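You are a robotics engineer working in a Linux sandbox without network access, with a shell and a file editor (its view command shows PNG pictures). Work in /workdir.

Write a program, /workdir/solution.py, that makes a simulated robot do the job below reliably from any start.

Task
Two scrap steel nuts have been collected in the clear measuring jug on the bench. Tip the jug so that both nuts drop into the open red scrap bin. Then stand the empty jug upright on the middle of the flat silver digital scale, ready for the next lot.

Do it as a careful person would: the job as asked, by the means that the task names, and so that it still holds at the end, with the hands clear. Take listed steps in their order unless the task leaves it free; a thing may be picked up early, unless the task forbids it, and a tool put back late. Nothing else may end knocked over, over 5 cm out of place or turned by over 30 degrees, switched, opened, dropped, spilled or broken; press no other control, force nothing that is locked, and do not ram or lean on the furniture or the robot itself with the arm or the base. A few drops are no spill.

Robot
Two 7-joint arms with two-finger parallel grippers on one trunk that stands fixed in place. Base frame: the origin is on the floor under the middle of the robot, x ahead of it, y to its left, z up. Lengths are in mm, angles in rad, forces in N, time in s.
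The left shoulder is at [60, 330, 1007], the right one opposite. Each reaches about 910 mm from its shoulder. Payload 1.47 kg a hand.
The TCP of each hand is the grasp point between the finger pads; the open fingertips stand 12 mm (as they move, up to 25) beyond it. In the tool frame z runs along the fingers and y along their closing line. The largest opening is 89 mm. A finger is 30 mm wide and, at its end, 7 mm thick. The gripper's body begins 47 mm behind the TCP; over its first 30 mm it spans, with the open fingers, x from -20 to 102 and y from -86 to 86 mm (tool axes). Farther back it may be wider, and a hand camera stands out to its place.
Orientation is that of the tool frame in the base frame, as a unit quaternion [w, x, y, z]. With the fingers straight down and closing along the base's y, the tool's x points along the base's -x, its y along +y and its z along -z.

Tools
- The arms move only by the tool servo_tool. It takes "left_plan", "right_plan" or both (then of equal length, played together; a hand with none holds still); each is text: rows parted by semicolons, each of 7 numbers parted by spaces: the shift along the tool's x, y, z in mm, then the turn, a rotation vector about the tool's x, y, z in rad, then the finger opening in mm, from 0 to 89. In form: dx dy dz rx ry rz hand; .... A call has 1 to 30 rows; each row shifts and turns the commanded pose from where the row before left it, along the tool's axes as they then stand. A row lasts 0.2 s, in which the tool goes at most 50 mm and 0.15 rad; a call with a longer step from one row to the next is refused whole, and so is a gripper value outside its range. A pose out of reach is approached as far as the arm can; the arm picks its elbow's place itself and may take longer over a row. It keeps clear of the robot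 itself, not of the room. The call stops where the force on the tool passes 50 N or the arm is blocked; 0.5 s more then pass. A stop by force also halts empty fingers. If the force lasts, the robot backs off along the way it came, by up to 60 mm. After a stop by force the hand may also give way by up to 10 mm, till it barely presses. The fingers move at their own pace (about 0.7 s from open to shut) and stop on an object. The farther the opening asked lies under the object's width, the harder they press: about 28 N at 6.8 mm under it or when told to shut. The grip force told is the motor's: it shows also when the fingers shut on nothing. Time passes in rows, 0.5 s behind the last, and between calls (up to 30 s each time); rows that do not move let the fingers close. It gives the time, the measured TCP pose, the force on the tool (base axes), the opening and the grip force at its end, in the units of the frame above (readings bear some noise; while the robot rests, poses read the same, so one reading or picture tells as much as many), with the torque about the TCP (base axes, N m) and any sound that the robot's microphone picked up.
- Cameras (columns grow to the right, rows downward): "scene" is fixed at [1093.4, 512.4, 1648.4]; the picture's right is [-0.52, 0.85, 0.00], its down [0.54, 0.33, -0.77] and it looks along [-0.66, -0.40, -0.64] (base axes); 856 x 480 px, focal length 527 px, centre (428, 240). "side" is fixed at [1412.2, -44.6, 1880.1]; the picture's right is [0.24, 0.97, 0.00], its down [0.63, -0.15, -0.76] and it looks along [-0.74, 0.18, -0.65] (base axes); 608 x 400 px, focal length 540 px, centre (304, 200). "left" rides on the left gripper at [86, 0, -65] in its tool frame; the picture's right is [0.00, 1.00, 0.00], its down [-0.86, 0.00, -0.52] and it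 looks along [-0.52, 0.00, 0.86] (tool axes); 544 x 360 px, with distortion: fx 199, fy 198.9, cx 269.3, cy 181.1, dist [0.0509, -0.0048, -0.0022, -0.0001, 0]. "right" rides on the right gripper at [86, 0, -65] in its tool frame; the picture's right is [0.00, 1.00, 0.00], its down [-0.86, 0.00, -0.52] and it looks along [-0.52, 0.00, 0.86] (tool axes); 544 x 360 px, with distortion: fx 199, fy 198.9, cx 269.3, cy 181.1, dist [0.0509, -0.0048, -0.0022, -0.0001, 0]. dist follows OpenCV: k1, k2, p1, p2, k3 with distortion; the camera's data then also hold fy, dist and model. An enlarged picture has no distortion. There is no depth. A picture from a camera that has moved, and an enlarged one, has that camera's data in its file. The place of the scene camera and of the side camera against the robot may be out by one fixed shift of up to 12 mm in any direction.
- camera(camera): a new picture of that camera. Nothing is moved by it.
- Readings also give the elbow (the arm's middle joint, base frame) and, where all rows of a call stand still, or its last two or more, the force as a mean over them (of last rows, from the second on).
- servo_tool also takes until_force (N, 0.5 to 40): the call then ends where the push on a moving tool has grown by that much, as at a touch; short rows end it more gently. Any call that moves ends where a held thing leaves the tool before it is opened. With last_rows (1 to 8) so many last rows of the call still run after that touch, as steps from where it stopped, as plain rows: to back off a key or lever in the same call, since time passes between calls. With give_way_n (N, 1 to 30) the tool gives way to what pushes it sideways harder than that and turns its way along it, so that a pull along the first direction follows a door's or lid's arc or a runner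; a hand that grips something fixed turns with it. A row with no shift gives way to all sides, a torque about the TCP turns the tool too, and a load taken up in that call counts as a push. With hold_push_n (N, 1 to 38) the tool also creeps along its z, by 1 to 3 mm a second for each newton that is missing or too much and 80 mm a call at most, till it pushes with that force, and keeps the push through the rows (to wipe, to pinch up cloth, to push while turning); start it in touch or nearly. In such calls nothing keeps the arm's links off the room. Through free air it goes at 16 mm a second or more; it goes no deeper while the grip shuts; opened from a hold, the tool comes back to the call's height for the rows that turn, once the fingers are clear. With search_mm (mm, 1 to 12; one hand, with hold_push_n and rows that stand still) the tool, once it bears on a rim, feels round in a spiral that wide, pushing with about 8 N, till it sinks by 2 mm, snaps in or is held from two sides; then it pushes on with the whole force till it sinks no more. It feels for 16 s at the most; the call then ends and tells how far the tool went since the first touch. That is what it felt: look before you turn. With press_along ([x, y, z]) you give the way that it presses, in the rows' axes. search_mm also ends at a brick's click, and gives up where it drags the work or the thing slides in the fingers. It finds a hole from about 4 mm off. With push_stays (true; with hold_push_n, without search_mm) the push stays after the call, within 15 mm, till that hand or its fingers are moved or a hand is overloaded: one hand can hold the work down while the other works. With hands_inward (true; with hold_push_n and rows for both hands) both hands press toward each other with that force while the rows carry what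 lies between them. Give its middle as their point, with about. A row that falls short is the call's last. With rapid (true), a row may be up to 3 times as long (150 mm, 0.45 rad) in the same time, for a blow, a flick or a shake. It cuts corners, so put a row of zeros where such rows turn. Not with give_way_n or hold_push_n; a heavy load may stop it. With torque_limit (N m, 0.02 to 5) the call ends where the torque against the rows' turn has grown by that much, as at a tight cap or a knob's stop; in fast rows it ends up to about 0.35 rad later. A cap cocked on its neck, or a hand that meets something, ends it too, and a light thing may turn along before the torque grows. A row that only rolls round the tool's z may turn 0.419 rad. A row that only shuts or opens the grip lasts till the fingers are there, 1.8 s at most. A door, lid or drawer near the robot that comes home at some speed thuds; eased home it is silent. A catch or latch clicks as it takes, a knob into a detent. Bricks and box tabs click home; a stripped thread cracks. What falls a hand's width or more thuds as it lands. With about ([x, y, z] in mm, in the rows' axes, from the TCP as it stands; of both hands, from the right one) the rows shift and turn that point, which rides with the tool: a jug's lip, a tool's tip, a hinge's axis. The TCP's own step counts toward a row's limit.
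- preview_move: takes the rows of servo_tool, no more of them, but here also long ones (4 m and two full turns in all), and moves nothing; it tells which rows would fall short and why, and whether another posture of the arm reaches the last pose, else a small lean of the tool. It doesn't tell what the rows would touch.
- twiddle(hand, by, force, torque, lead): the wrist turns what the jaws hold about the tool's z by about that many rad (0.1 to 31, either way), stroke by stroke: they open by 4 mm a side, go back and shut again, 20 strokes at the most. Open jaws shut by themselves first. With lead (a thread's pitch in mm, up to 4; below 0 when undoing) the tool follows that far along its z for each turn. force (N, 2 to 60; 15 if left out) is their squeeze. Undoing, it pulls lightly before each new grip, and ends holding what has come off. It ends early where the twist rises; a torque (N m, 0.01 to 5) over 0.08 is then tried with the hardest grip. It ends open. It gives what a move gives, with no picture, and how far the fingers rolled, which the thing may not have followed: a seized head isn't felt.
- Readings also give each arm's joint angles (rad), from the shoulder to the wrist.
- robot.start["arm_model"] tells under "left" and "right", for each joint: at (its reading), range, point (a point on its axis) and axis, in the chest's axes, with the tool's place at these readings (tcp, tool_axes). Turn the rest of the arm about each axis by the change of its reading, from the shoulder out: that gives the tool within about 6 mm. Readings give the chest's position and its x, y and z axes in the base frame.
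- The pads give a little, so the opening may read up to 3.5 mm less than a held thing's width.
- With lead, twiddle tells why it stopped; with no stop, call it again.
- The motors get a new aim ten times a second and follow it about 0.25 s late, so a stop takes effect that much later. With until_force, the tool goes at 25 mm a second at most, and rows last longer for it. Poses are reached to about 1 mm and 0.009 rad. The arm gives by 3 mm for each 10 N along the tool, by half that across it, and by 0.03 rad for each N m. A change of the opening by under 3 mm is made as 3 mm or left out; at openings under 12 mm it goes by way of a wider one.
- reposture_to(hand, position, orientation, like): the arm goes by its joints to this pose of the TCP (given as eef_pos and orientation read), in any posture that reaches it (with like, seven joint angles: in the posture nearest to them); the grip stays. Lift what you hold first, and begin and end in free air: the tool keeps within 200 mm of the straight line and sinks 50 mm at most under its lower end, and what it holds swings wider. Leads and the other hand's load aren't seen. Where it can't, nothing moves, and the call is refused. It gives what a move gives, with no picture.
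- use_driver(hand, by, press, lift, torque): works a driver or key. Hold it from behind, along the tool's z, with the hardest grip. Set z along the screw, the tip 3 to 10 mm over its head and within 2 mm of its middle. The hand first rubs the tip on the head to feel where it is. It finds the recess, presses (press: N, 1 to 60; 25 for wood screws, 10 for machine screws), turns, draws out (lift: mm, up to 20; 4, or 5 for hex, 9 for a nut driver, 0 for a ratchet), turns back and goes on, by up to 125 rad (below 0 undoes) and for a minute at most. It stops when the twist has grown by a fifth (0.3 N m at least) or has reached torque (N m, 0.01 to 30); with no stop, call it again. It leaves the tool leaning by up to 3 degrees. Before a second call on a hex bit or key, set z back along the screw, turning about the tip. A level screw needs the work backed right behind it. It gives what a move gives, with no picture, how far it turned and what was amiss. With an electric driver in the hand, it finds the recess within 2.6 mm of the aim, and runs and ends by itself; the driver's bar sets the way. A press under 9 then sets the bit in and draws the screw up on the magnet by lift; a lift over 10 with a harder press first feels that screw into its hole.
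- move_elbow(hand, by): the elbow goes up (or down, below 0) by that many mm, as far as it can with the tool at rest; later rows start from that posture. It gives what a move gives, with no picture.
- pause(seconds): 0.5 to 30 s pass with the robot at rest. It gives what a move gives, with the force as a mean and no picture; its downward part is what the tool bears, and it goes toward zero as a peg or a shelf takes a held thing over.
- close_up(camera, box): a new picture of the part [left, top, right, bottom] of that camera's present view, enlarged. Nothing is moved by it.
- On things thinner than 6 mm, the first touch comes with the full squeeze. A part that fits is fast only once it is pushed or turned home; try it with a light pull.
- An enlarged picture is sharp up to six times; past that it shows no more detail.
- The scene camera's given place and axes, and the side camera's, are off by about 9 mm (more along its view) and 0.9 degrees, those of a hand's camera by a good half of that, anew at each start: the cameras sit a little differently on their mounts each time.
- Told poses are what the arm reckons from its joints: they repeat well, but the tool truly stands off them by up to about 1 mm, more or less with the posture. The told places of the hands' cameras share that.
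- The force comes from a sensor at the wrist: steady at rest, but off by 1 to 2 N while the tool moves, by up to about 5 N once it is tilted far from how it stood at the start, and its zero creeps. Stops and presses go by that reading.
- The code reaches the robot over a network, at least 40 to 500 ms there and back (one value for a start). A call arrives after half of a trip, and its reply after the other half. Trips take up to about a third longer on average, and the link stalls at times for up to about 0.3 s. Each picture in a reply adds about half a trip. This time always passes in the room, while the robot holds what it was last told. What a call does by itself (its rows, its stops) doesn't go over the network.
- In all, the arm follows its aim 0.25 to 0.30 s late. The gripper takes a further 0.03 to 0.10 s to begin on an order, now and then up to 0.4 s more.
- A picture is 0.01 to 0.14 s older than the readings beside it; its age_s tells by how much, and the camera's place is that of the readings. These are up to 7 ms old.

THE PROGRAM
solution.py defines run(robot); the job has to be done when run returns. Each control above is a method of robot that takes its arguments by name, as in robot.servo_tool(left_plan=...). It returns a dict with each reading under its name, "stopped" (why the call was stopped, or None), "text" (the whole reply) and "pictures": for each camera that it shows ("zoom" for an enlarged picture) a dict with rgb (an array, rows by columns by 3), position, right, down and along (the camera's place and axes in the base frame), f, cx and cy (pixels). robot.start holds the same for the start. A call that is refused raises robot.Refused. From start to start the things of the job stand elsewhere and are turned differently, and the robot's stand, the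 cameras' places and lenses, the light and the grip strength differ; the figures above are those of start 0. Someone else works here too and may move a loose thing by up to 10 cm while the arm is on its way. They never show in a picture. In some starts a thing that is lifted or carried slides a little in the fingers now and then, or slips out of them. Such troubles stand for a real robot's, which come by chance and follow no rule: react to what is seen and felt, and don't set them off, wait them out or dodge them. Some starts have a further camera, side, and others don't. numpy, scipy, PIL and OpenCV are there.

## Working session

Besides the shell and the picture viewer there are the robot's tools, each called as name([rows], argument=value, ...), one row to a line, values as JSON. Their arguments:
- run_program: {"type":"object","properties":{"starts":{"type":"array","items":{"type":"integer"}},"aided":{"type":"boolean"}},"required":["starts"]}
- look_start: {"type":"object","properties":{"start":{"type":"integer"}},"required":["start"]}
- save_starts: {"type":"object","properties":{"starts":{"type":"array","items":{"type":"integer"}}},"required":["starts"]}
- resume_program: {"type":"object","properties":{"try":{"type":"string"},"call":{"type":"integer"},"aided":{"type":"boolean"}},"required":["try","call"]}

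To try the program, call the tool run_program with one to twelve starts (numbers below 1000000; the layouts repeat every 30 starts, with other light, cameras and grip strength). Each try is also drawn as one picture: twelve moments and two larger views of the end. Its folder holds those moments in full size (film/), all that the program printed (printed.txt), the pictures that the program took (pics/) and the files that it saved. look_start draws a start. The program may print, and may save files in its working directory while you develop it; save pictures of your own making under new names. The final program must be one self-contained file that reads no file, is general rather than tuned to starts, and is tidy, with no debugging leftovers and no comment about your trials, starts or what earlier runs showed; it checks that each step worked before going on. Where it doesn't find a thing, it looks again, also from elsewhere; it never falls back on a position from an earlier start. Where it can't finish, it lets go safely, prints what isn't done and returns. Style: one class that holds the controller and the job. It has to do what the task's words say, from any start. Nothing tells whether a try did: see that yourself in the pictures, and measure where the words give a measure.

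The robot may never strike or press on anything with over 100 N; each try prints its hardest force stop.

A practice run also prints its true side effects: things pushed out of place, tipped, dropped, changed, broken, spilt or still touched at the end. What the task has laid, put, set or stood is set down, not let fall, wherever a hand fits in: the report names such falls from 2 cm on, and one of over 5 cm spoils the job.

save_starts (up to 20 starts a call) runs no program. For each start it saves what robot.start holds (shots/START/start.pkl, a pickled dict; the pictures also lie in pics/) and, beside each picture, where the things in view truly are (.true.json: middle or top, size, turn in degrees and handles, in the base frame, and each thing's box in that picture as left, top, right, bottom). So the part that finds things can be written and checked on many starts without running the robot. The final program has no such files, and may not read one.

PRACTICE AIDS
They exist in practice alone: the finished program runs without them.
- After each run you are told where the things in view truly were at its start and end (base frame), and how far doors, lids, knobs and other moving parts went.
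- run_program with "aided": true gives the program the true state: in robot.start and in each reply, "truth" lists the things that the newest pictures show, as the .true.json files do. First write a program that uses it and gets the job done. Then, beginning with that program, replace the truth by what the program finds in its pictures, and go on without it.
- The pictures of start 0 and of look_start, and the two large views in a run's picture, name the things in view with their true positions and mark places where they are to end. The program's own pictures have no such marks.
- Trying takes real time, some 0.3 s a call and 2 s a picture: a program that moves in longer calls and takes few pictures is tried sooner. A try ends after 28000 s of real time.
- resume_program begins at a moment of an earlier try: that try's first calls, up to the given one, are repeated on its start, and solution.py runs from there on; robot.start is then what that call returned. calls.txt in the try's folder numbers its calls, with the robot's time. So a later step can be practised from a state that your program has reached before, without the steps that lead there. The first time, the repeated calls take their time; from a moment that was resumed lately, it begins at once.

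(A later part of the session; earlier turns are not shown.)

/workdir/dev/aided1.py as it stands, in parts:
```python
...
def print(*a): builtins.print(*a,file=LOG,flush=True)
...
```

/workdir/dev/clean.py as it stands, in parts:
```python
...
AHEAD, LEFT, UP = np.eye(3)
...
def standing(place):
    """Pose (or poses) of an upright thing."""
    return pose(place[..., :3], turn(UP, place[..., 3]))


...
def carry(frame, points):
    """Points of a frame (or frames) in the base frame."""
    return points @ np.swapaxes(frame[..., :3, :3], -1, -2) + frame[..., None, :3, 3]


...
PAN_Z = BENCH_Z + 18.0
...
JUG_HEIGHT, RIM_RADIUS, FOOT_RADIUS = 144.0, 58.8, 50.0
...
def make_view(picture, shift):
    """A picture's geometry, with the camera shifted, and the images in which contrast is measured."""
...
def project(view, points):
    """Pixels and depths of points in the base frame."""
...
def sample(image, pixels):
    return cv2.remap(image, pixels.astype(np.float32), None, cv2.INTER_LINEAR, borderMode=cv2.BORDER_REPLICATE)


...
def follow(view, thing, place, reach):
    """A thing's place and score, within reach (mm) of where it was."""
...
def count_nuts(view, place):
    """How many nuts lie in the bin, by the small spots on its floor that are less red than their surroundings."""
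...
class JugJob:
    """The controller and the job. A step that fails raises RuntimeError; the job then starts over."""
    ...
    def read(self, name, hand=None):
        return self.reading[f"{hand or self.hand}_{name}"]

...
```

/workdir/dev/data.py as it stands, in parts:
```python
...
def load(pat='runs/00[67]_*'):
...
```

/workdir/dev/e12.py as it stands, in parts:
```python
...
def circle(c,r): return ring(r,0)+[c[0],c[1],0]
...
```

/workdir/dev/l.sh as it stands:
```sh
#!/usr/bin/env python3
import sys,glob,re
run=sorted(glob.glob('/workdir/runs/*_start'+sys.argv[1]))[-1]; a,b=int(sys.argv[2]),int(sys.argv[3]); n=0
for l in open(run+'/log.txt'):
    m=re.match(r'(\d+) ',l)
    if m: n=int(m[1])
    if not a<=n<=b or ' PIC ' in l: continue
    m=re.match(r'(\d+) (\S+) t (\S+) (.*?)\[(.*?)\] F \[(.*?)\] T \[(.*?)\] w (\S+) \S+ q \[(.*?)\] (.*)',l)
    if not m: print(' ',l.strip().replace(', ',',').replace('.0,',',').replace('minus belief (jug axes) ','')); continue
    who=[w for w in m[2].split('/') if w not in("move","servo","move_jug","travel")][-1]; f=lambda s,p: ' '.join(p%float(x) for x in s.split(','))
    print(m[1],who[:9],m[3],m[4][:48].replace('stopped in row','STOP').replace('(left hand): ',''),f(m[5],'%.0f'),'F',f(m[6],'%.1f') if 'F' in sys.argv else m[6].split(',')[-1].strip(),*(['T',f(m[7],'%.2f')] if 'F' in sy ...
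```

View /workdir/dev/t.png

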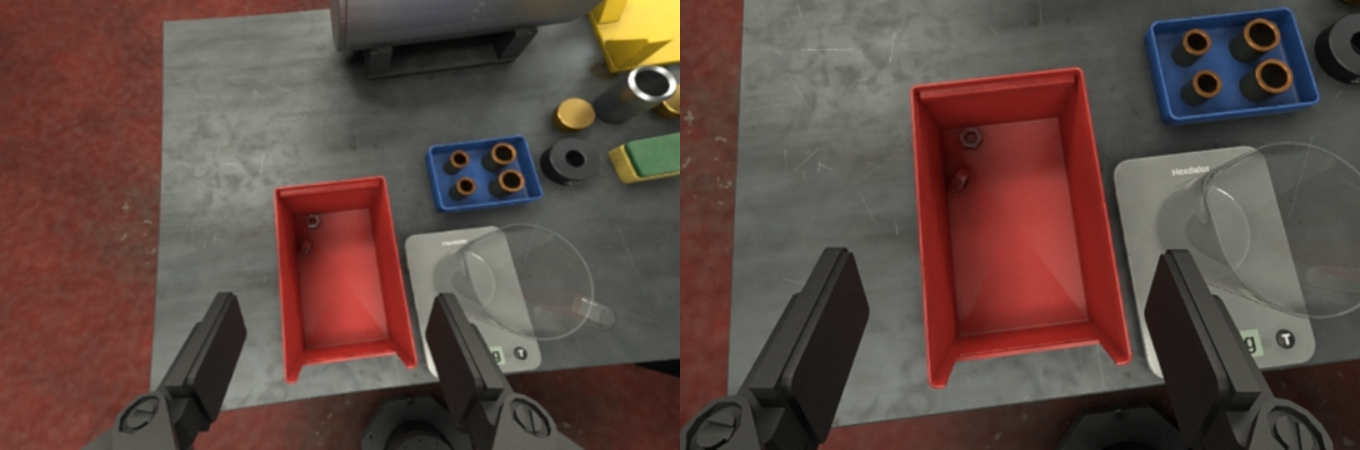

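```bash
cd /workdir/dev && python3 - <<'E'
t=open('/workdir/dev/tail.py').read()
open('/workdir/dev/tail_nopour.py','w').write(t+'''
def _skip(self): self.emptied = True; self.tips_left = []
JugJob.empty_jug = _skip
''')
E
cat clean.py tail_nopour.py > ../solution.py; cat > e20.py <<'E'
import pickle,sys,glob
sys.path.insert(0,'/workdir/dev')
from clean import *
out=[]
for run in sorted(glob.glob('/workdir/runs/*')):
    try: L=pickle.load(open(run+'/saved.pkl','rb'))
    except Exception: continue
    if not isinstance(L,list): continue
    for a,b in zip(L,L[1:]):
        if isinstance(a,dict) and a.get('who','').startswith('check_nuts') and 'zoom' in b['pictures'] and b['who'].startswith('check_nuts') and 'zoom' not in a['pictures'] and 'tool' in a and 'shift' in a:
            sh=a['tool'][:3,:3]@a['shift']; pa=list(a['pictures'].values())[0]; pb=b['pictures']['zoom']
            z=make_view(pb,sh); place,sc=follow(z,'bin',b['places']['bin'],40)
            out.append((run.split('/')[-1],pa,pb,sh,place,sc))
pickle.dump(out,open('bins.pkl','wb')); print(len(out))
E
python3 e20.py
```

```text
28
```

run_program(starts=[129,132,126,125,137], aided=true)

```text
start 129: the program ran to its end; ended at 81 s after 44 calls; force stops 0; side effects: none; picture: runs/026_start129/film.png
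truly, at the start (base frame, mm): measuring jug middle [635.0, 288.0, 922.0], turned 180.0 degrees; scrap bin middle [636.0, 90.0, 912.0], turned 72.0 degrees; M16 nut middle [630.0, 288.0, 860.0], turned -90.0 degrees; M16 nut middle [670.0, 288.0, 860.0], turned -90.0 degrees; kitchen scale pan top [658.0, -122.0, 868.0], turned -90.0 degrees; kitchen scale tare button middle [554.0, -177.0, 869.0], slid to -0.0 (shut 0.0, open 2.0)
truly, at the end (base frame, mm): measuring jug middle [649.0, -131.0, 940.0], turned -131.0 degrees; scrap bin middle [636.0, 90.0, 912.0], turned 72.0 degrees; M16 nut middle [643.0, -142.0, 878.0], turned -43.0 degrees; M16 nut middle [670.0, -111.0, 878.0], turned -42.0 degrees; kitchen scale pan top [658.0, -122.0, 868.0], turned -90.0 degrees; kitchen scale middle [640.0, -122.0, 859.0], turned -90.0 degrees; kitchen scale tare button middle [554.0, -177.0, 869.0], slid to -0.0 (shut 0.0, open 2.0); left bench drawer middle [697.0, 117.0, 734.0], slid to 0.0 (shut 0.0, open 400.0)
truly, parts that move: kitchen scale tare button slides from 0 (shut) to 2 (open) mm: -0 at the start, -0 to -0 on the way, -0 at the end; left bench drawer slides from 0 (shut) to 400 (open) mm: 0 at the start, 0 to 0 on the way, 0 at the end
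Not done: the nuts were not both seen in the bin.
The jug stands on the scale.

start 132: the program ran to its end; ended at 119 s after 64 calls; force stops 0; side effects: none; picture: runs/026_start132/film.png
truly, at the start (base frame, mm): measuring jug middle [635.0, 193.0, 922.0], turned 180.0 degrees; scrap bin middle [674.0, -4.0, 912.0], turned -103.0 degrees; M16 nut middle [630.0, 193.0, 860.0], turned -90.0 degrees; M16 nut middle [670.0, 193.0, 860.0], turned -90.0 degrees; kitchen scale pan top [658.0, -217.0, 868.0], turned -90.0 degrees
truly, at the end (base frame, mm): measuring jug middle [648.0, -223.0, 940.0], turned -141.0 degrees; scrap bin middle [674.0, -4.0, 912.0], turned -103.0 degrees; M16 nut middle [641.0, -234.0, 878.0], turned -52.0 degrees; M16 nut middle [673.0, -210.0, 878.0], turned -53.0 degrees; kitchen scale pan top [658.0, -217.0, 868.0], turned -90.0 degrees; kitchen scale middle [640.0, -217.0, 859.0], turned -90.0 degrees; kitchen scale tare button middle [554.0, -272.0, 869.0], slid to -0.0 (shut 0.0, open 2.0); small bronze bush middle [820.0, -247.0, 871.0], turned -90.0 degrees
truly, parts that move: kitchen scale tare button slides from 0 (shut) to 2 (open) mm: -0 at the start, -0 to -0 on the way, -0 at the end; left bench drawer slides from 0 (shut) to 400 (open) mm: 0 at the start, 0 to 0 on the way, 0 at the end
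Trouble: the arm could not reach its goal
Not done: the nuts were not both seen in the bin.
The jug stands on the scale.

start 126: the program ran to its end; ended at 70 s after 41 calls; force stops 0; side effects: none; picture: runs/026_start126/film.png
truly, at the start (base frame, mm): measuring jug middle [487.0, 129.0, 922.0], turned -135.0 degrees; scrap bin middle [704.0, 99.0, 912.0], turned -49.0 degrees; M16 nut middle [483.0, 125.0, 860.0], turned -45.0 degrees; M16 nut middle [511.0, 153.0, 860.0], turned -45.0 degrees; kitchen scale pan top [793.0, -145.0, 868.0], turned -45.0 degrees
truly, at the end (base frame, mm): measuring jug middle [783.0, -140.0, 940.0], turned 146.0 degrees; scrap bin middle [704.0, 99.0, 912.0], turned -49.0 degrees; M16 nut middle [776.0, -134.0, 878.0], turned -123.0 degrees; M16 nut middle [811.0, -156.0, 878.0], turned -123.0 degrees; kitchen scale pan top [793.0, -145.0, 868.0], turned -45.0 degrees; kitchen scale middle [780.0, -158.0, 859.0], turned -45.0 degrees; small bronze bush middle [928.0, -52.0, 871.0], turned -45.0 degrees; small bronze bush middle [964.0, -16.0, 871.0], turned -25.0 degrees
truly, parts that move: kitchen scale tare button slides from 0 (shut) to 2 (open) mm: -0 at the start, -0 to -0 on the way, -0 at the end; left bench drawer slides from 0 (shut) to 400 (open) mm: 0 at the start, 0 to 0 on the way, 0 at the end
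Not done: the nuts were not both seen in the bin.
The jug stands on the scale.

start 125: the program ran to its end; ended at 83 s after 41 calls; force stops 0; side effects: none; picture: runs/026_start125/film.png
truly, at the start (base frame, mm): measuring jug middle [635.0, 173.0, 922.0], turned 180.0 degrees; scrap bin middle [722.0, -13.0, 912.0], turned 74.0 degrees; M16 nut middle [630.0, 173.0, 860.0], turned -90.0 degrees; M16 nut middle [670.0, 173.0, 860.0], turned -90.0 degrees; kitchen scale pan top [658.0, -237.0, 868.0], turned -90.0 degrees; kitchen scale tare button middle [554.0, -292.0, 869.0], slid to -0.0 (shut 0.0, open 2.0)
truly, at the end (base frame, mm): measuring jug middle [646.0, -246.0, 940.0], turned -145.0 degrees; scrap bin middle [722.0, -13.0, 912.0], turned 74.0 degrees; M16 nut middle [639.0, -256.0, 878.0], turned -56.0 degrees; M16 nut middle [673.0, -234.0, 878.0], turned -56.0 degrees; kitchen scale pan top [658.0, -237.0, 868.0], turned -90.0 degrees; kitchen scale middle [640.0, -237.0, 859.0], turned -90.0 degrees; small bronze bush middle [820.0, -267.0, 871.0], turned -90.0 degrees; kitchen scale tare button middle [554.0, -292.0, 869.0], slid to -0.0 (shut 0.0, open 2.0); small bronze bush middle [870.0, -267.0, 871.0], turned -70.0 degrees; left bench drawer middle [697.0, 117.0, 734.0], slid to 0.0 (shut 0.0, open 400.0)
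truly, parts that move: kitchen scale tare button slides from 0 (shut) to 2 (open) mm: -0 at the start, -0 to -0 on the way, -0 at the end; left bench drawer slides from 0 (shut) to 400 (open) mm: 0 at the start, 0 to 0 on the way, 0 at the end; right bench drawer slides from 0 (shut) to 400 (open) mm: 0 at the start, 0 to 0 on the way, 0 at the end
Not done: the nuts were not both seen in the bin.
The jug stands on the scale.

start 137: the program ran to its end; ended at 73 s after 41 calls; force stops 0; side effects: none; picture: runs/026_start137/film.png
truly, at the start (base frame, mm): measuring jug middle [727.0, 200.0, 922.0], turned 180.0 degrees; scrap bin middle [685.0, 7.0, 912.0], turned -112.0 degrees; M16 nut middle [722.0, 200.0, 860.0], turned -90.0 degrees; M16 nut middle [762.0, 200.0, 860.0], turned -90.0 degrees; kitchen scale pan top [750.0, -210.0, 868.0], turned -90.0 degrees
truly, at the end (base frame, mm): measuring jug middle [738.0, -214.0, 940.0], turned -136.0 degrees; scrap bin middle [738.0, -6.0, 912.0], turned -113.0 degrees; M16 nut middle [732.0, -223.0, 878.0], turned -46.0 degrees; M16 nut middle [761.0, -196.0, 878.0], turned -46.0 degrees; kitchen scale pan top [750.0, -210.0, 868.0], turned -90.0 degrees; kitchen scale middle [732.0, -210.0, 859.0], turned -90.0 degrees; kitchen scale tare button middle [646.0, -265.0, 869.0], slid to -0.0 (shut 0.0, open 2.0); left bench drawer middle [747.0, 67.0, 734.0], slid to 0.0 (shut 0.0, open 400.0)
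truly, parts that move: kitchen scale tare button slides from 0 (shut) to 2 (open) mm: -0 at the start, -0 to -0 on the way, -0 at the end; left bench drawer slides from 0 (shut) to 400 (open) mm: 0 at the start, 0 to 0 on the way, 0 at the end; right bench drawer slides from 0 (shut) to 400 (open) mm: 0 at the start, 0 to 0 on the way, 0 at the end
Not done: the nuts were not both seen in the bin.
The jug stands on the scale.
```

```bash
cd /workdir/dev && python3 - <<'E'
import pickle
L=pickle.load(open('/workdir/runs/026_start137/saved.pkl','rb'))
for r in L:
    for t in r.get('truth') or []:
        if t['name']=='scrap bin': print(r['n'],r['who'][:30],[round(x) for x in t['centre']],round(t['yaw']))
E
./l.sh 137 12 45 | grep -v "follow\|truth"| cut -c1-110;  ./l.sh 132 20 42 | cut -c1-120
```

```text
2 survey/search_with/look [685, 7, 912] -112
3 survey/search_with/look_closer [685, 7, 912] -112
4 survey/search_with/look_closer [685, 7, 912] -112
5 survey/search_with/look_closer [685, 7, 912] -112
7 survey/search_with/look [685, 7, 912] -112
10 survey/overlook/look [685, 7, 912] -112
11 survey/measure/find_again/look [685, 7, 912] -112
13 take_jug/approach_handle/overl [685, 7, 912] -112
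14 take_jug/approach_handle/measu [685, 7, 912] -112
17 take_jug/approach_handle/look [685, 7, 912] -112
19 take_jug/approach_handle/look [685, 7, 912] -112
27 stand_jug_on_scale/was_moved/l [738, -6, 912] -113
28 stand_jug_on_scale/was_moved/f [738, -6, 912] -113
36 check_jug_on_scale/overlook/lo [738, -6, 912] -113
37 check_jug_on_scale/measure/fin [738, -6, 912] -113
38 check_jug_on_scale/measure/fin [738, -6, 912] -113
40 check_nuts_in_bin/overlook/loo [738, -6, 912] -113
41 check_nuts_in_bin/measure/find [738, -6, 912] -113
12 overlook 21.5   596 229 1171 F 0.1 w 88.8 q 0.6 -0.3 -0.4 2.1 -0.2 0.6 0.2 e370,1301 
15 approach_ 26.4   625 270 1180 F -0.4 w 88.8 q -1.0 0.3 0.7 1.8 1.4 1.5 -2.0 e411,1277 
16 approach_ 27.8   627 267 1055 F -0.4 w 33.6 q -0.9 0.5 0.7 1.9 1.4 1.4 -2.3 e443,1250 
  = camera_shift [0.5,-2.1,-0.6] mis 0.8
18 approach_ 30.0   626 271 946 F -0.4 w 33.6 q -0.9 0.7 0.6 1.9 1.3 1.3 -2.5 e479,1205 
  = camera_shift [0.5,-1.2,-0.8] mis 2.0
20 take_jug 32.9   645 204 947 F -0.2 w 33.6 q -0.8 0.7 0.7 1.9 1.4 1.2 -2.5 e460,1201 
21 set_finge 33.9   645 204 947 F -0.2 w 18.9 q -0.8 0.7 0.7 1.9 1.4 1.2 -2.5 e460,1201 
22 take_jug 35.5   646 197 946 F -0.4 w 18.9 q -0.7 0.9 0.6 1.6 1.1 1.4 -2.3 e459,1164 
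23 set_finge 36.9   646 197 948 F 0.3 w 9.6 q -0.7 0.9 0.6 1.6 1.1 1.4 -2.3 e459,1164 
24 rise 40.1   645 197 1116 F -2.5 w 9.6 q -0.7 0.6 0.7 1.6 1.2 1.5 -2.0 e438,1225 
25 swing_elb 41.8   646 197 1116 F -2.3 w 9.6 q -1.1 1.3 1.6 1.6 0.3 1.0 -1.6 e555,1087 
26 carry_ove 46.0   681 -276 1117 F -2.4 w 9.6 q 0.6 1.3 1.3 0.7 0.4 -0.5 -1.7 e136,1076 
29 set_down 53.7   681 -276 984 F -2.1 w 9.6 q 0.5 1.6 1.4 0.9 -0.1 -0.6 -1.5 e153,999 
30 set_down 55.3 STOP 6 the force on the t 681 -276 972 F -1.0 w 9.6 q 0.5 1.6 1.4 0.9 -0.1 -0.6 -1.4 e152,992
31 set_finge 56.3   680 -276 972 F -0.4 w 18.3 q 0.5 1.6 1.4 0.9 -0.1 -0.6 -1.4 e152,993 
32 back_away 58.5   626 -224 972 F 0.1 w 18.9 q 0.2 1.6 1.4 1.5 -0.1 -0.9 -1.4 e232,1005 
33 rise 60.6   625 -224 1180 F 0.1 w 18.9 q 0.2 1.1 1.5 1.3 0.5 -0.8 -1.7 e225,1136 
34 overlook 64.1   633 -120 1187 F 0.2 w 18.9 q 0.7 0.4 -0.1 1.3 0.1 0.7 -0.0 e231,1263 
35 set_finge 66.2   634 -119 1188 F 0.2 w 88.8 q 0.7 0.4 -0.1 1.3 0.1 0.7 -0.0 e231,1263 
39 overlook 71.1   640 28 1170 F 0.3 w 88.8 q 0.5 0.1 -0.0 1.7 0.0 0.6 -0.0 e295,1294 
  = count_nuts 0
  END {'jug': [745.44,-201.89,868,0.81],'bin': [733.12,-5.12,850,2.75],'scale': [748.02,-208.44,868,0.01]} shi
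  = follow jug [652.1,189.7,850.0] 2 sc 0.74
  = camera_shift [-2.4,1.1,-3.6] mis 1.7
21 take_jug 34.8   554 197 947 F -3.3 w 34.1 q 1.7 -1.2 -1.8 2.3 0.8 0.7 -2.3 e594,1109 
22 set_finge 35.8   554 197 947 F -2.9 w 19.1 q 1.7 -1.2 -1.8 2.3 0.8 0.7 -2.3 e594,1109 
23 take_jug 37.4   556 190 947 F -2.7 w 19.1 q 1.9 -1.2 -1.9 2.0 0.6 1.0 -2.1 e575,1109 
24 set_finge 38.4   556 190 947 F -2.3 w 9.7 q 1.9 -1.2 -1.9 2.0 0.6 1.0 -2.1 e575,1109 
25 rise 41.6   556 189 1117 F -5.2 w 9.7 q 1.8 -1.0 -1.6 2.0 0.7 1.0 -1.9 e557,1174 
26 swing_elb 42.8   556 188 1116 F -5.1 w 9.7 q 1.8 -1.3 -1.4 2.0 0.3 0.9 -1.6 e596,1086 
27 carry_ove 46.1   579 -210 1116 F -5.7 w 9.7 q 3.1 -1.2 -1.6 1.8 0.2 -0.7 -1.4 e300,1113 
28 carry_ove 49.4   554 193 1117 F -5.3 w 9.7 q 1.8 -1.5 -1.4 2.0 0.1 0.9 -1.5 e601,1050 
29 set_down 56.0   556 192 985 F -5.1 w 9.7 q 1.8 -1.6 -1.6 2.1 -0.0 0.8 -1.7 e606,999 
30 set_down 58.8 STOP 11 the force on the  556 192 947 F -3.1 w 9.7 q 1.8 -1.6 -1.7 2.1 -0.0 0.8 -1.7 e605,983 
31 set_finge 59.8   556 192 947 F -3.2 w 18.7 q 1.8 -1.6 -1.7 2.1 -0.0 0.8 -1.7 e605,983 
32 back_away 62.0   556 267 945 F -3.0 w 18.7 q 1.7 -1.6 -1.7 2.0 -0.0 1.1 -1.7 e613,985 
33 rise 64.2   558 267 1181 F -3.1 w 18.7 q 1.7 -1.4 -1.3 1.9 0.1 1.1 -1.4 e604,1071 
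34 overlook 66.8   510 223 1169 F -1.2 w 18.7 q 0.3 -0.6 -0.1 2.3 -0.1 0.6 0.1 e368,1280 
35 set_finge 68.2   510 223 1170 F -1.3 w 88.9 q 0.3 -0.6 -0.1 2.3 -0.1 0.6 0.1 e368,1280 
  = follow jug [654.1,187.3,850.0] 3 sc 0.73
  = follow jug [654.1,187,850.0] 2 sc 0.87
38 approach_ 73.0   538 257 1180 F -3.0 w 88.9 q -0.5 -0.1 0.1 2.1 1.5 1.7 -2.1 e341,1302 
39 approach_ 74.5   537 256 1056 F -3.2 w 34.1 q -0.5 0.1 0.1 2.2 1.5 1.6 -2.4 e367,1291 
  = follow jug [655.4,185.8,848.5] 2 sc 0.65
41 approach_ 76.8   538 257 946 F -3.1 w 34.1 q -0.5 0.4 0.1 2.2 1.5 1.6 -2.6 e397,1259 
  = follow jug [654.4,186.3,850.0] 0 sc 0.76
```

View /workdir/runs/026_start137/film.png

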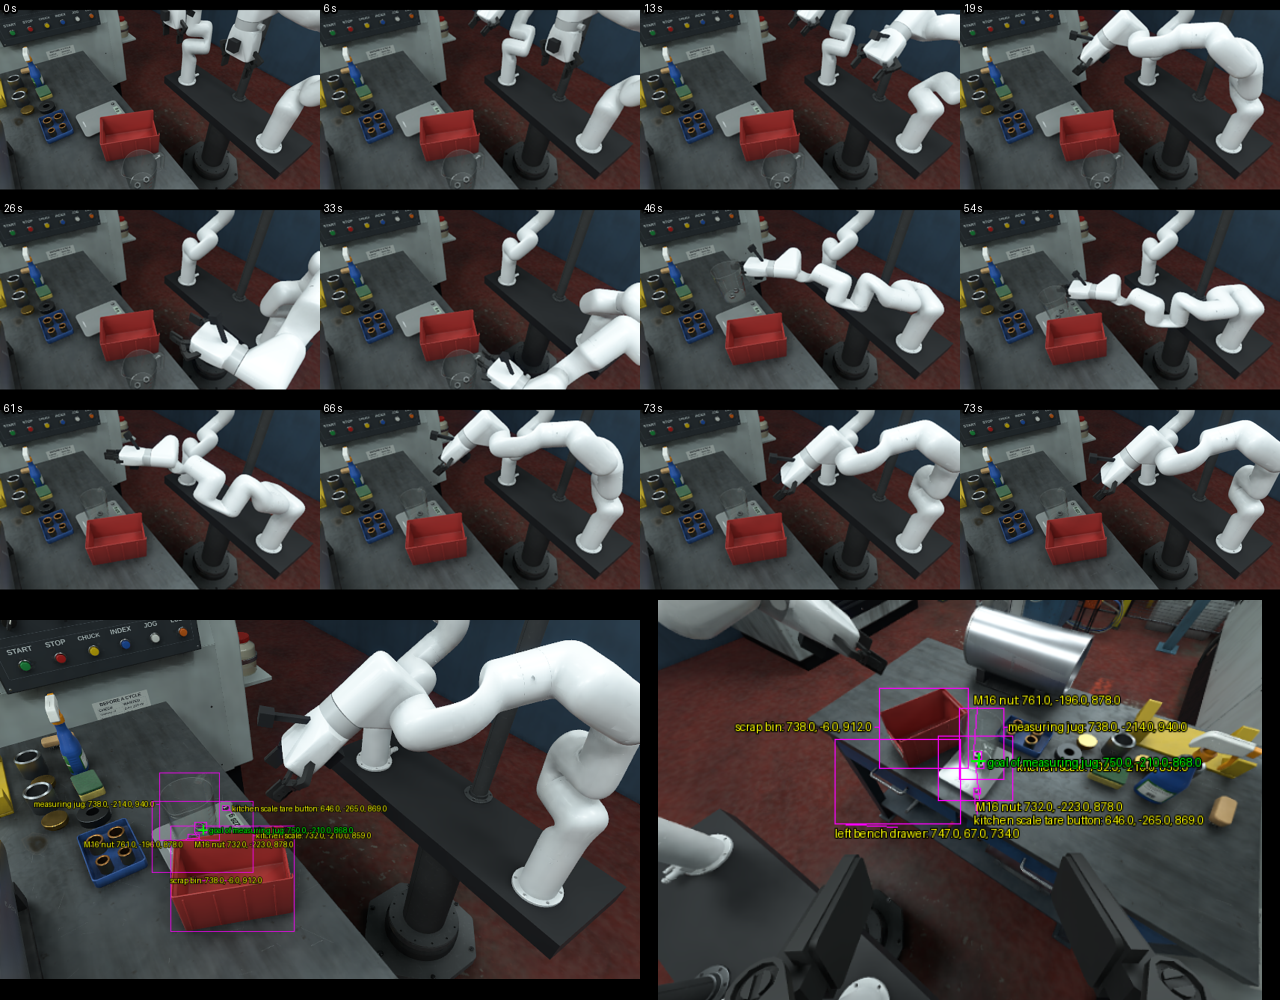

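```bash
cd /workdir/dev && ./l.sh 132 12 20 | grep -v follow | cut -c1-120; for r in ../runs/02[3456]_*; do echo -n "${r: -12} "; grep -E "approach_handle/travel t|REFUSED" $r/log.txt | sed -E 's/.*(REFUSED \S+).*/\1/; s/.*\[([0-9]+)\.[0-9], (-?[0-9]+)\.[0-9], 1.* q (\[.*\]) (e.*)/\1,\2 \3 \4/; s/, / /g' | tr '\n' '|'; echo; done | cut -c1-230
```

```text
12 overlook 22.6   505 228 1172 F -1.2 w 88.9 q 0.3 -0.6 -0.1 2.4 -0.1 0.6 0.1 e370,1278 
  15 REFUSED take_jug/approach_handle/travel reposture_to it found no way there; nothing moved
16 approach_ 28.2   539 262 1180 F -3.1 w 88.9 q 1.4 -0.9 -1.3 2.1 0.8 0.9 -1.8 e556,1199 
17 approach_ 29.6   539 262 1055 F -3.2 w 34.1 q 1.4 -1.0 -1.6 2.3 0.8 0.9 -2.1 e583,1162 
  = camera_shift [-2.5,0.4,-3.6] mis 1.1
19 approach_ 31.9   536 264 946 F -3.0 w 34.1 q 1.6 -1.1 -1.8 2.3 0.7 0.8 -2.3 e600,1120 
  = camera_shift [-2.4,1.1,-3.6] mis 1.7
023_start129 543,365 [-1.29 0.19 0.73 1.87 1.33 1.8 -2.07] e410,1287 |
023_start130 539,503 [-1.36 0.54 0.71 1.48 1.12 1.89 -1.95] e502,1238 |546,-32 [-0.95 -1.07 1.33 2.04 2.76 0.3 -1.79] e97,1159 |
023_start131 534,365 [-1.3 0.17 0.72 1.89 1.34 1.83 -2.08] e405,1289 |
023_start132 540,263 [-0.55 -0.03 0.13 2.08 1.52 1.71 -2.1] e346,1302 |
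023_start133 532,419 [-1.37 0.28 0.74 1.78 1.25 1.85 -2.05] e440,1277 |
023_start134 585,328 [-1.16 0.24 0.74 1.83 1.37 1.66 -2.06] e415,1282 |
023_start135 583,525 [-0.96 0.67 0.24 1.16 1.31 2.04 -1.88] e505,1203 |
023_start136 591,313 [-1.12 0.23 0.73 1.84 1.39 1.62 -2.06] e409,1283 |
023_start137 626,269 [-0.97 0.29 0.73 1.77 1.4 1.49 -2.04] e410,1276 |REFUSED check_jug_on_scale/overlook/travel|621,-236 [0.86 0.53 -0.07 1.28 -2.26 0.37 2.28] e185,1233 |
023_start138 537,407 [-1.34 0.26 0.73 1.8 1.28 1.83 -2.06] e433,1280 |
023_start139 0,-2 [-1.11 0.39 0.62 1.64 1.27 1.74 -2.0] e450,1261 |
023_start140 535,273 [-0.54 -0.02 0.1 2.07 1.49 1.75 -2.1] e349,1301 |
024_start123 542,489 [-1.35 0.52 0.72 1.51 1.13 1.88 -1.96] e496,1243 |537,-44 [-0.18 0.93 1.66 2.02 0.58 -1.46 -1.41] e321,1186 |552,-13 [-0.56 0.96 1.81 2.24 0.5 -1.12 -1.39] e411,1184 |
024_start125 538,238 [-0.52 -0.07 0.16 2.12 1.55 1.66 -2.11] e338,1303 |526,-248 [0.28 1.01 1.44 1.53 0.5 -1.02 -1.52] e210,1157 |
024_start126 467,8 [-0.34 0.37 0.65 1.67 1.28 1.74 -2.01] e-348,1265 |664,-141 [-0.15 -0.02 0.3 2.03 2.15 0.74 -2.33] e-321,1301 |
024_start130 538,505 [-1.36 0.56 0.72 1.46 1.1 1.9 -1.94] e506,1235 |532,-23 [-0.31 0.92 1.72 2.13 0.58 -1.42 -1.39] e351,1190 |
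024_start135 582,524 [-0.95 0.66 0.23 1.18 1.31 2.04 -1.89] e502,1207 |594,-17 [-0.21 0.94 1.6 1.91 0.56 -1.38 -1.44] e327,1181 |614,-15 [-0.14 0.95 1.54 1.81 0.56 -1.38 -1.46] e313,1176 |
024_start137 626,268 [-0.97 0.3 0.73 1.77 1.41 1.49 -2.04] e411,1276 |622,-246 [0.13 0.86 1.18 1.35 -2.5 0.79 1.72] e252,1183 |
025_start125 535,239 [-0.48 -0.09 0.11 2.14 1.55 1.66 -2.1] e336,1304 |
025_start126 468,9 [-0.3 0.34 0.6 1.68 1.31 1.74 -2.02] e-343,1268 |643,-156 [-0.02 -0.08 0.11 2.1 2.04 0.85 -2.25] e-325,1302 |
025_start129 545,369 [-1.07 0.2 0.49 1.84 1.35 1.85 -2.08] e407,1285 |
025_start131 531,366 [-1.32 0.17 0.74 1.9 1.33 1.84 -2.09] e406,1289 |
025_start133 533,424 [-1.35 0.33 0.73 1.74 1.23 1.86 -2.04] e450,1272 |536,-115 [0.23 0.93 1.41 1.63 0.62 -1.51 -1.45] e224,1176 |
025_start135 580,524 [-0.96 0.65 0.24 1.19 1.31 2.04 -1.9] e502,1209 |REFUSED take_jug/approach_handle/travel|597,-20 [-1.25 -1.02 1.37 2.17 -0.3 -0.6 1.22] e81,1168 |598,-12 [-0.29 0.95 1.63 1.97 0.54 -1.31 -1.43] e348,1181 |
026_start125 537,238 [-0.46 -0.08 0.11 2.13 1.55 1.66 -2.11] e337,1303 |
026_start126 467,7 [-0.33 0.36 0.63 1.67 1.29 1.74 -2.01] e-347,1266 |
026_start129 543,368 [-1.11 0.18 0.52 1.85 1.35 1.85 -2.08] e406,1287 |
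026_start132 REFUSED take_jug/approach_handle/travel|539,262 [1.35 -0.9 -1.3 2.14 0.83 0.93 -1.83] e556,1199 |537,256 [-0.51 -0.07 0.11 2.12 1.53 1.68 -2.1] e341,1302 |
026_start137 625,269 [-0.97 0.29 0.73 1.78 1.41 1.5 -2.04] e411,1277 |
```

```bash
cd /workdir/dev && cat > e21.py <<'E'
import pickle,sys,glob
sys.path.insert(0,'/workdir/dev')
from clean import *
out=[]
for run in sorted(glob.glob('/workdir/runs/02[2-9]_*')+glob.glob('/workdir/runs/03*')):
    try: L=pickle.load(open(run+'/saved.pkl','rb'))
    except Exception: continue
    for a,b in zip(L,L[2:]):
        if a['who'].startswith('check_jug') and 'zoom' not in a['pictures'] and b['who'].startswith('check_jug'):
            sh=a['tool'][:3,:3]@a['shift']; pa=list(a['pictures'].values())[0]; pb=b['pictures']['zoom']
            z=make_view(pb,sh); place,sc=follow(z,'jug',b['places']['jug'],30)
            s=place[:3]+JUG_HEIGHT*UP-z.origin; place=place+np.r_[s*(PAN_Z-place[2])/s[2],0]
            out.append((run.split('/')[-1],pa,pb,sh,place,sc))
pickle.dump(out,open('jugs.pkl','wb')); print(len(out))
E
python3 e20.py; python3 e21.py; cat > e22.py <<'E'
import pickle,sys
sys.path.insert(0,'/workdir/dev')
from clean import *
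J=pickle.load(open('jugs.pkl','rb')); tiles=[]
u,v=np.meshgrid(np.arange(-60,60,1.),np.arange(-60,60,1.))
for name,pa,pb,sh,place,sc in J:
    z=make_view(pa,sh); px=project(z,carry(standing(place),np.stack([u,v,np.full_like(u,10)],-1)))[0]
    t=sample(pa['rgb'],px).copy(); cv2.circle(t,(60,60),44,(0,255,0),1); cv2.putText(t,name.replace('_start',' '),(2,10),0,.35,(255,255,0)); tiles.append(t)
while len(tiles)%10: tiles.append(0*tiles[0])
cv2.imwrite('t.png',np.vstack([np.hstack(tiles[i:i+10]) for i in range(0,len(tiles),10)])[...,::-1])
E
python3 e22.py
```

```text
33
43
```

View /workdir/dev/t.png

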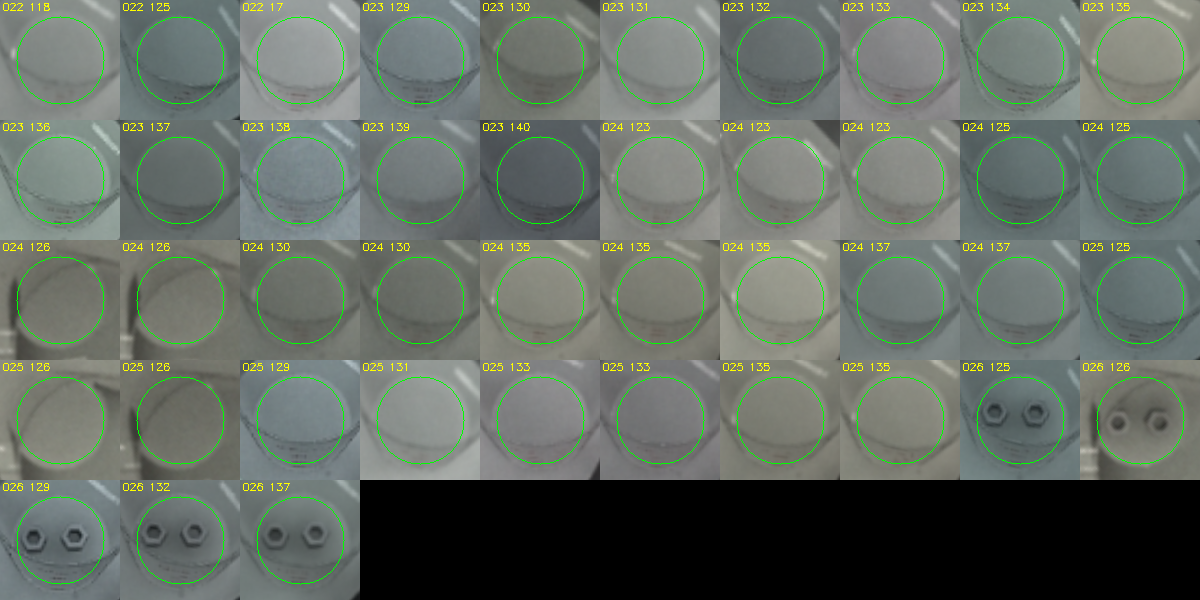

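```bash
cd /workdir/dev && cat > e23.py <<'E'
import pickle,sys
sys.path.insert(0,'/workdir/dev')
from clean import *
def floor_view(view,image,place,half,cell=1.5):
    u,v=np.meshgrid(*(np.arange(-h,h,cell) for h in half))
    return sample(image,project(view,carry(standing(place),np.stack([u,v,np.full_like(u,10)],-1)))[0]),u,v
J=pickle.load(open('jugs.pkl','rb')); o=[]
for name,pa,pb,sh,place,sc in J:
    z=make_view(pa,sh); g,u,v=floor_view(z,z.grey,place,(60,60))
    d=cv2.morphologyEx(cv2.GaussianBlur(g,(0,0),1.5),cv2.MORPH_BLACKHAT,np.ones((15,15)))
    o.append('%d'%(100*d[np.hypot(u,v)<36].max()))
print(*o)
B=pickle.load(open('bins.pkl','rb')); tiles=[]
for name,pa,pb,sh,place,sc in B:
    z=make_view(pb,sh); t=floor_view(z,pb['rgb'],place,(135,90),1.35)[0].copy()
    cv2.putText(t,name.replace('_start',' ')+' %d %d'%(count_nuts(make_view(pa,sh),place),count_nuts(z,place)),(2,10),0,.35,(255,255,0)); tiles.append(t)
while len(tiles)%7: tiles.append(0*tiles[0])
cv2.imwrite('t.png',np.vstack([np.hstack(tiles[i:i+7]) for i in range(0,len(tiles),7)])[...,::-1])
E
python3 e23.py
```

```text
8 14 9 12 9 8 9 9 9 7 10 9 8 7 11 7 8 9 9 10 7 8 7 9 9 8 8 11 12 11 7 9 8 8 5 6 7 8 33 34 47 38 39
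```

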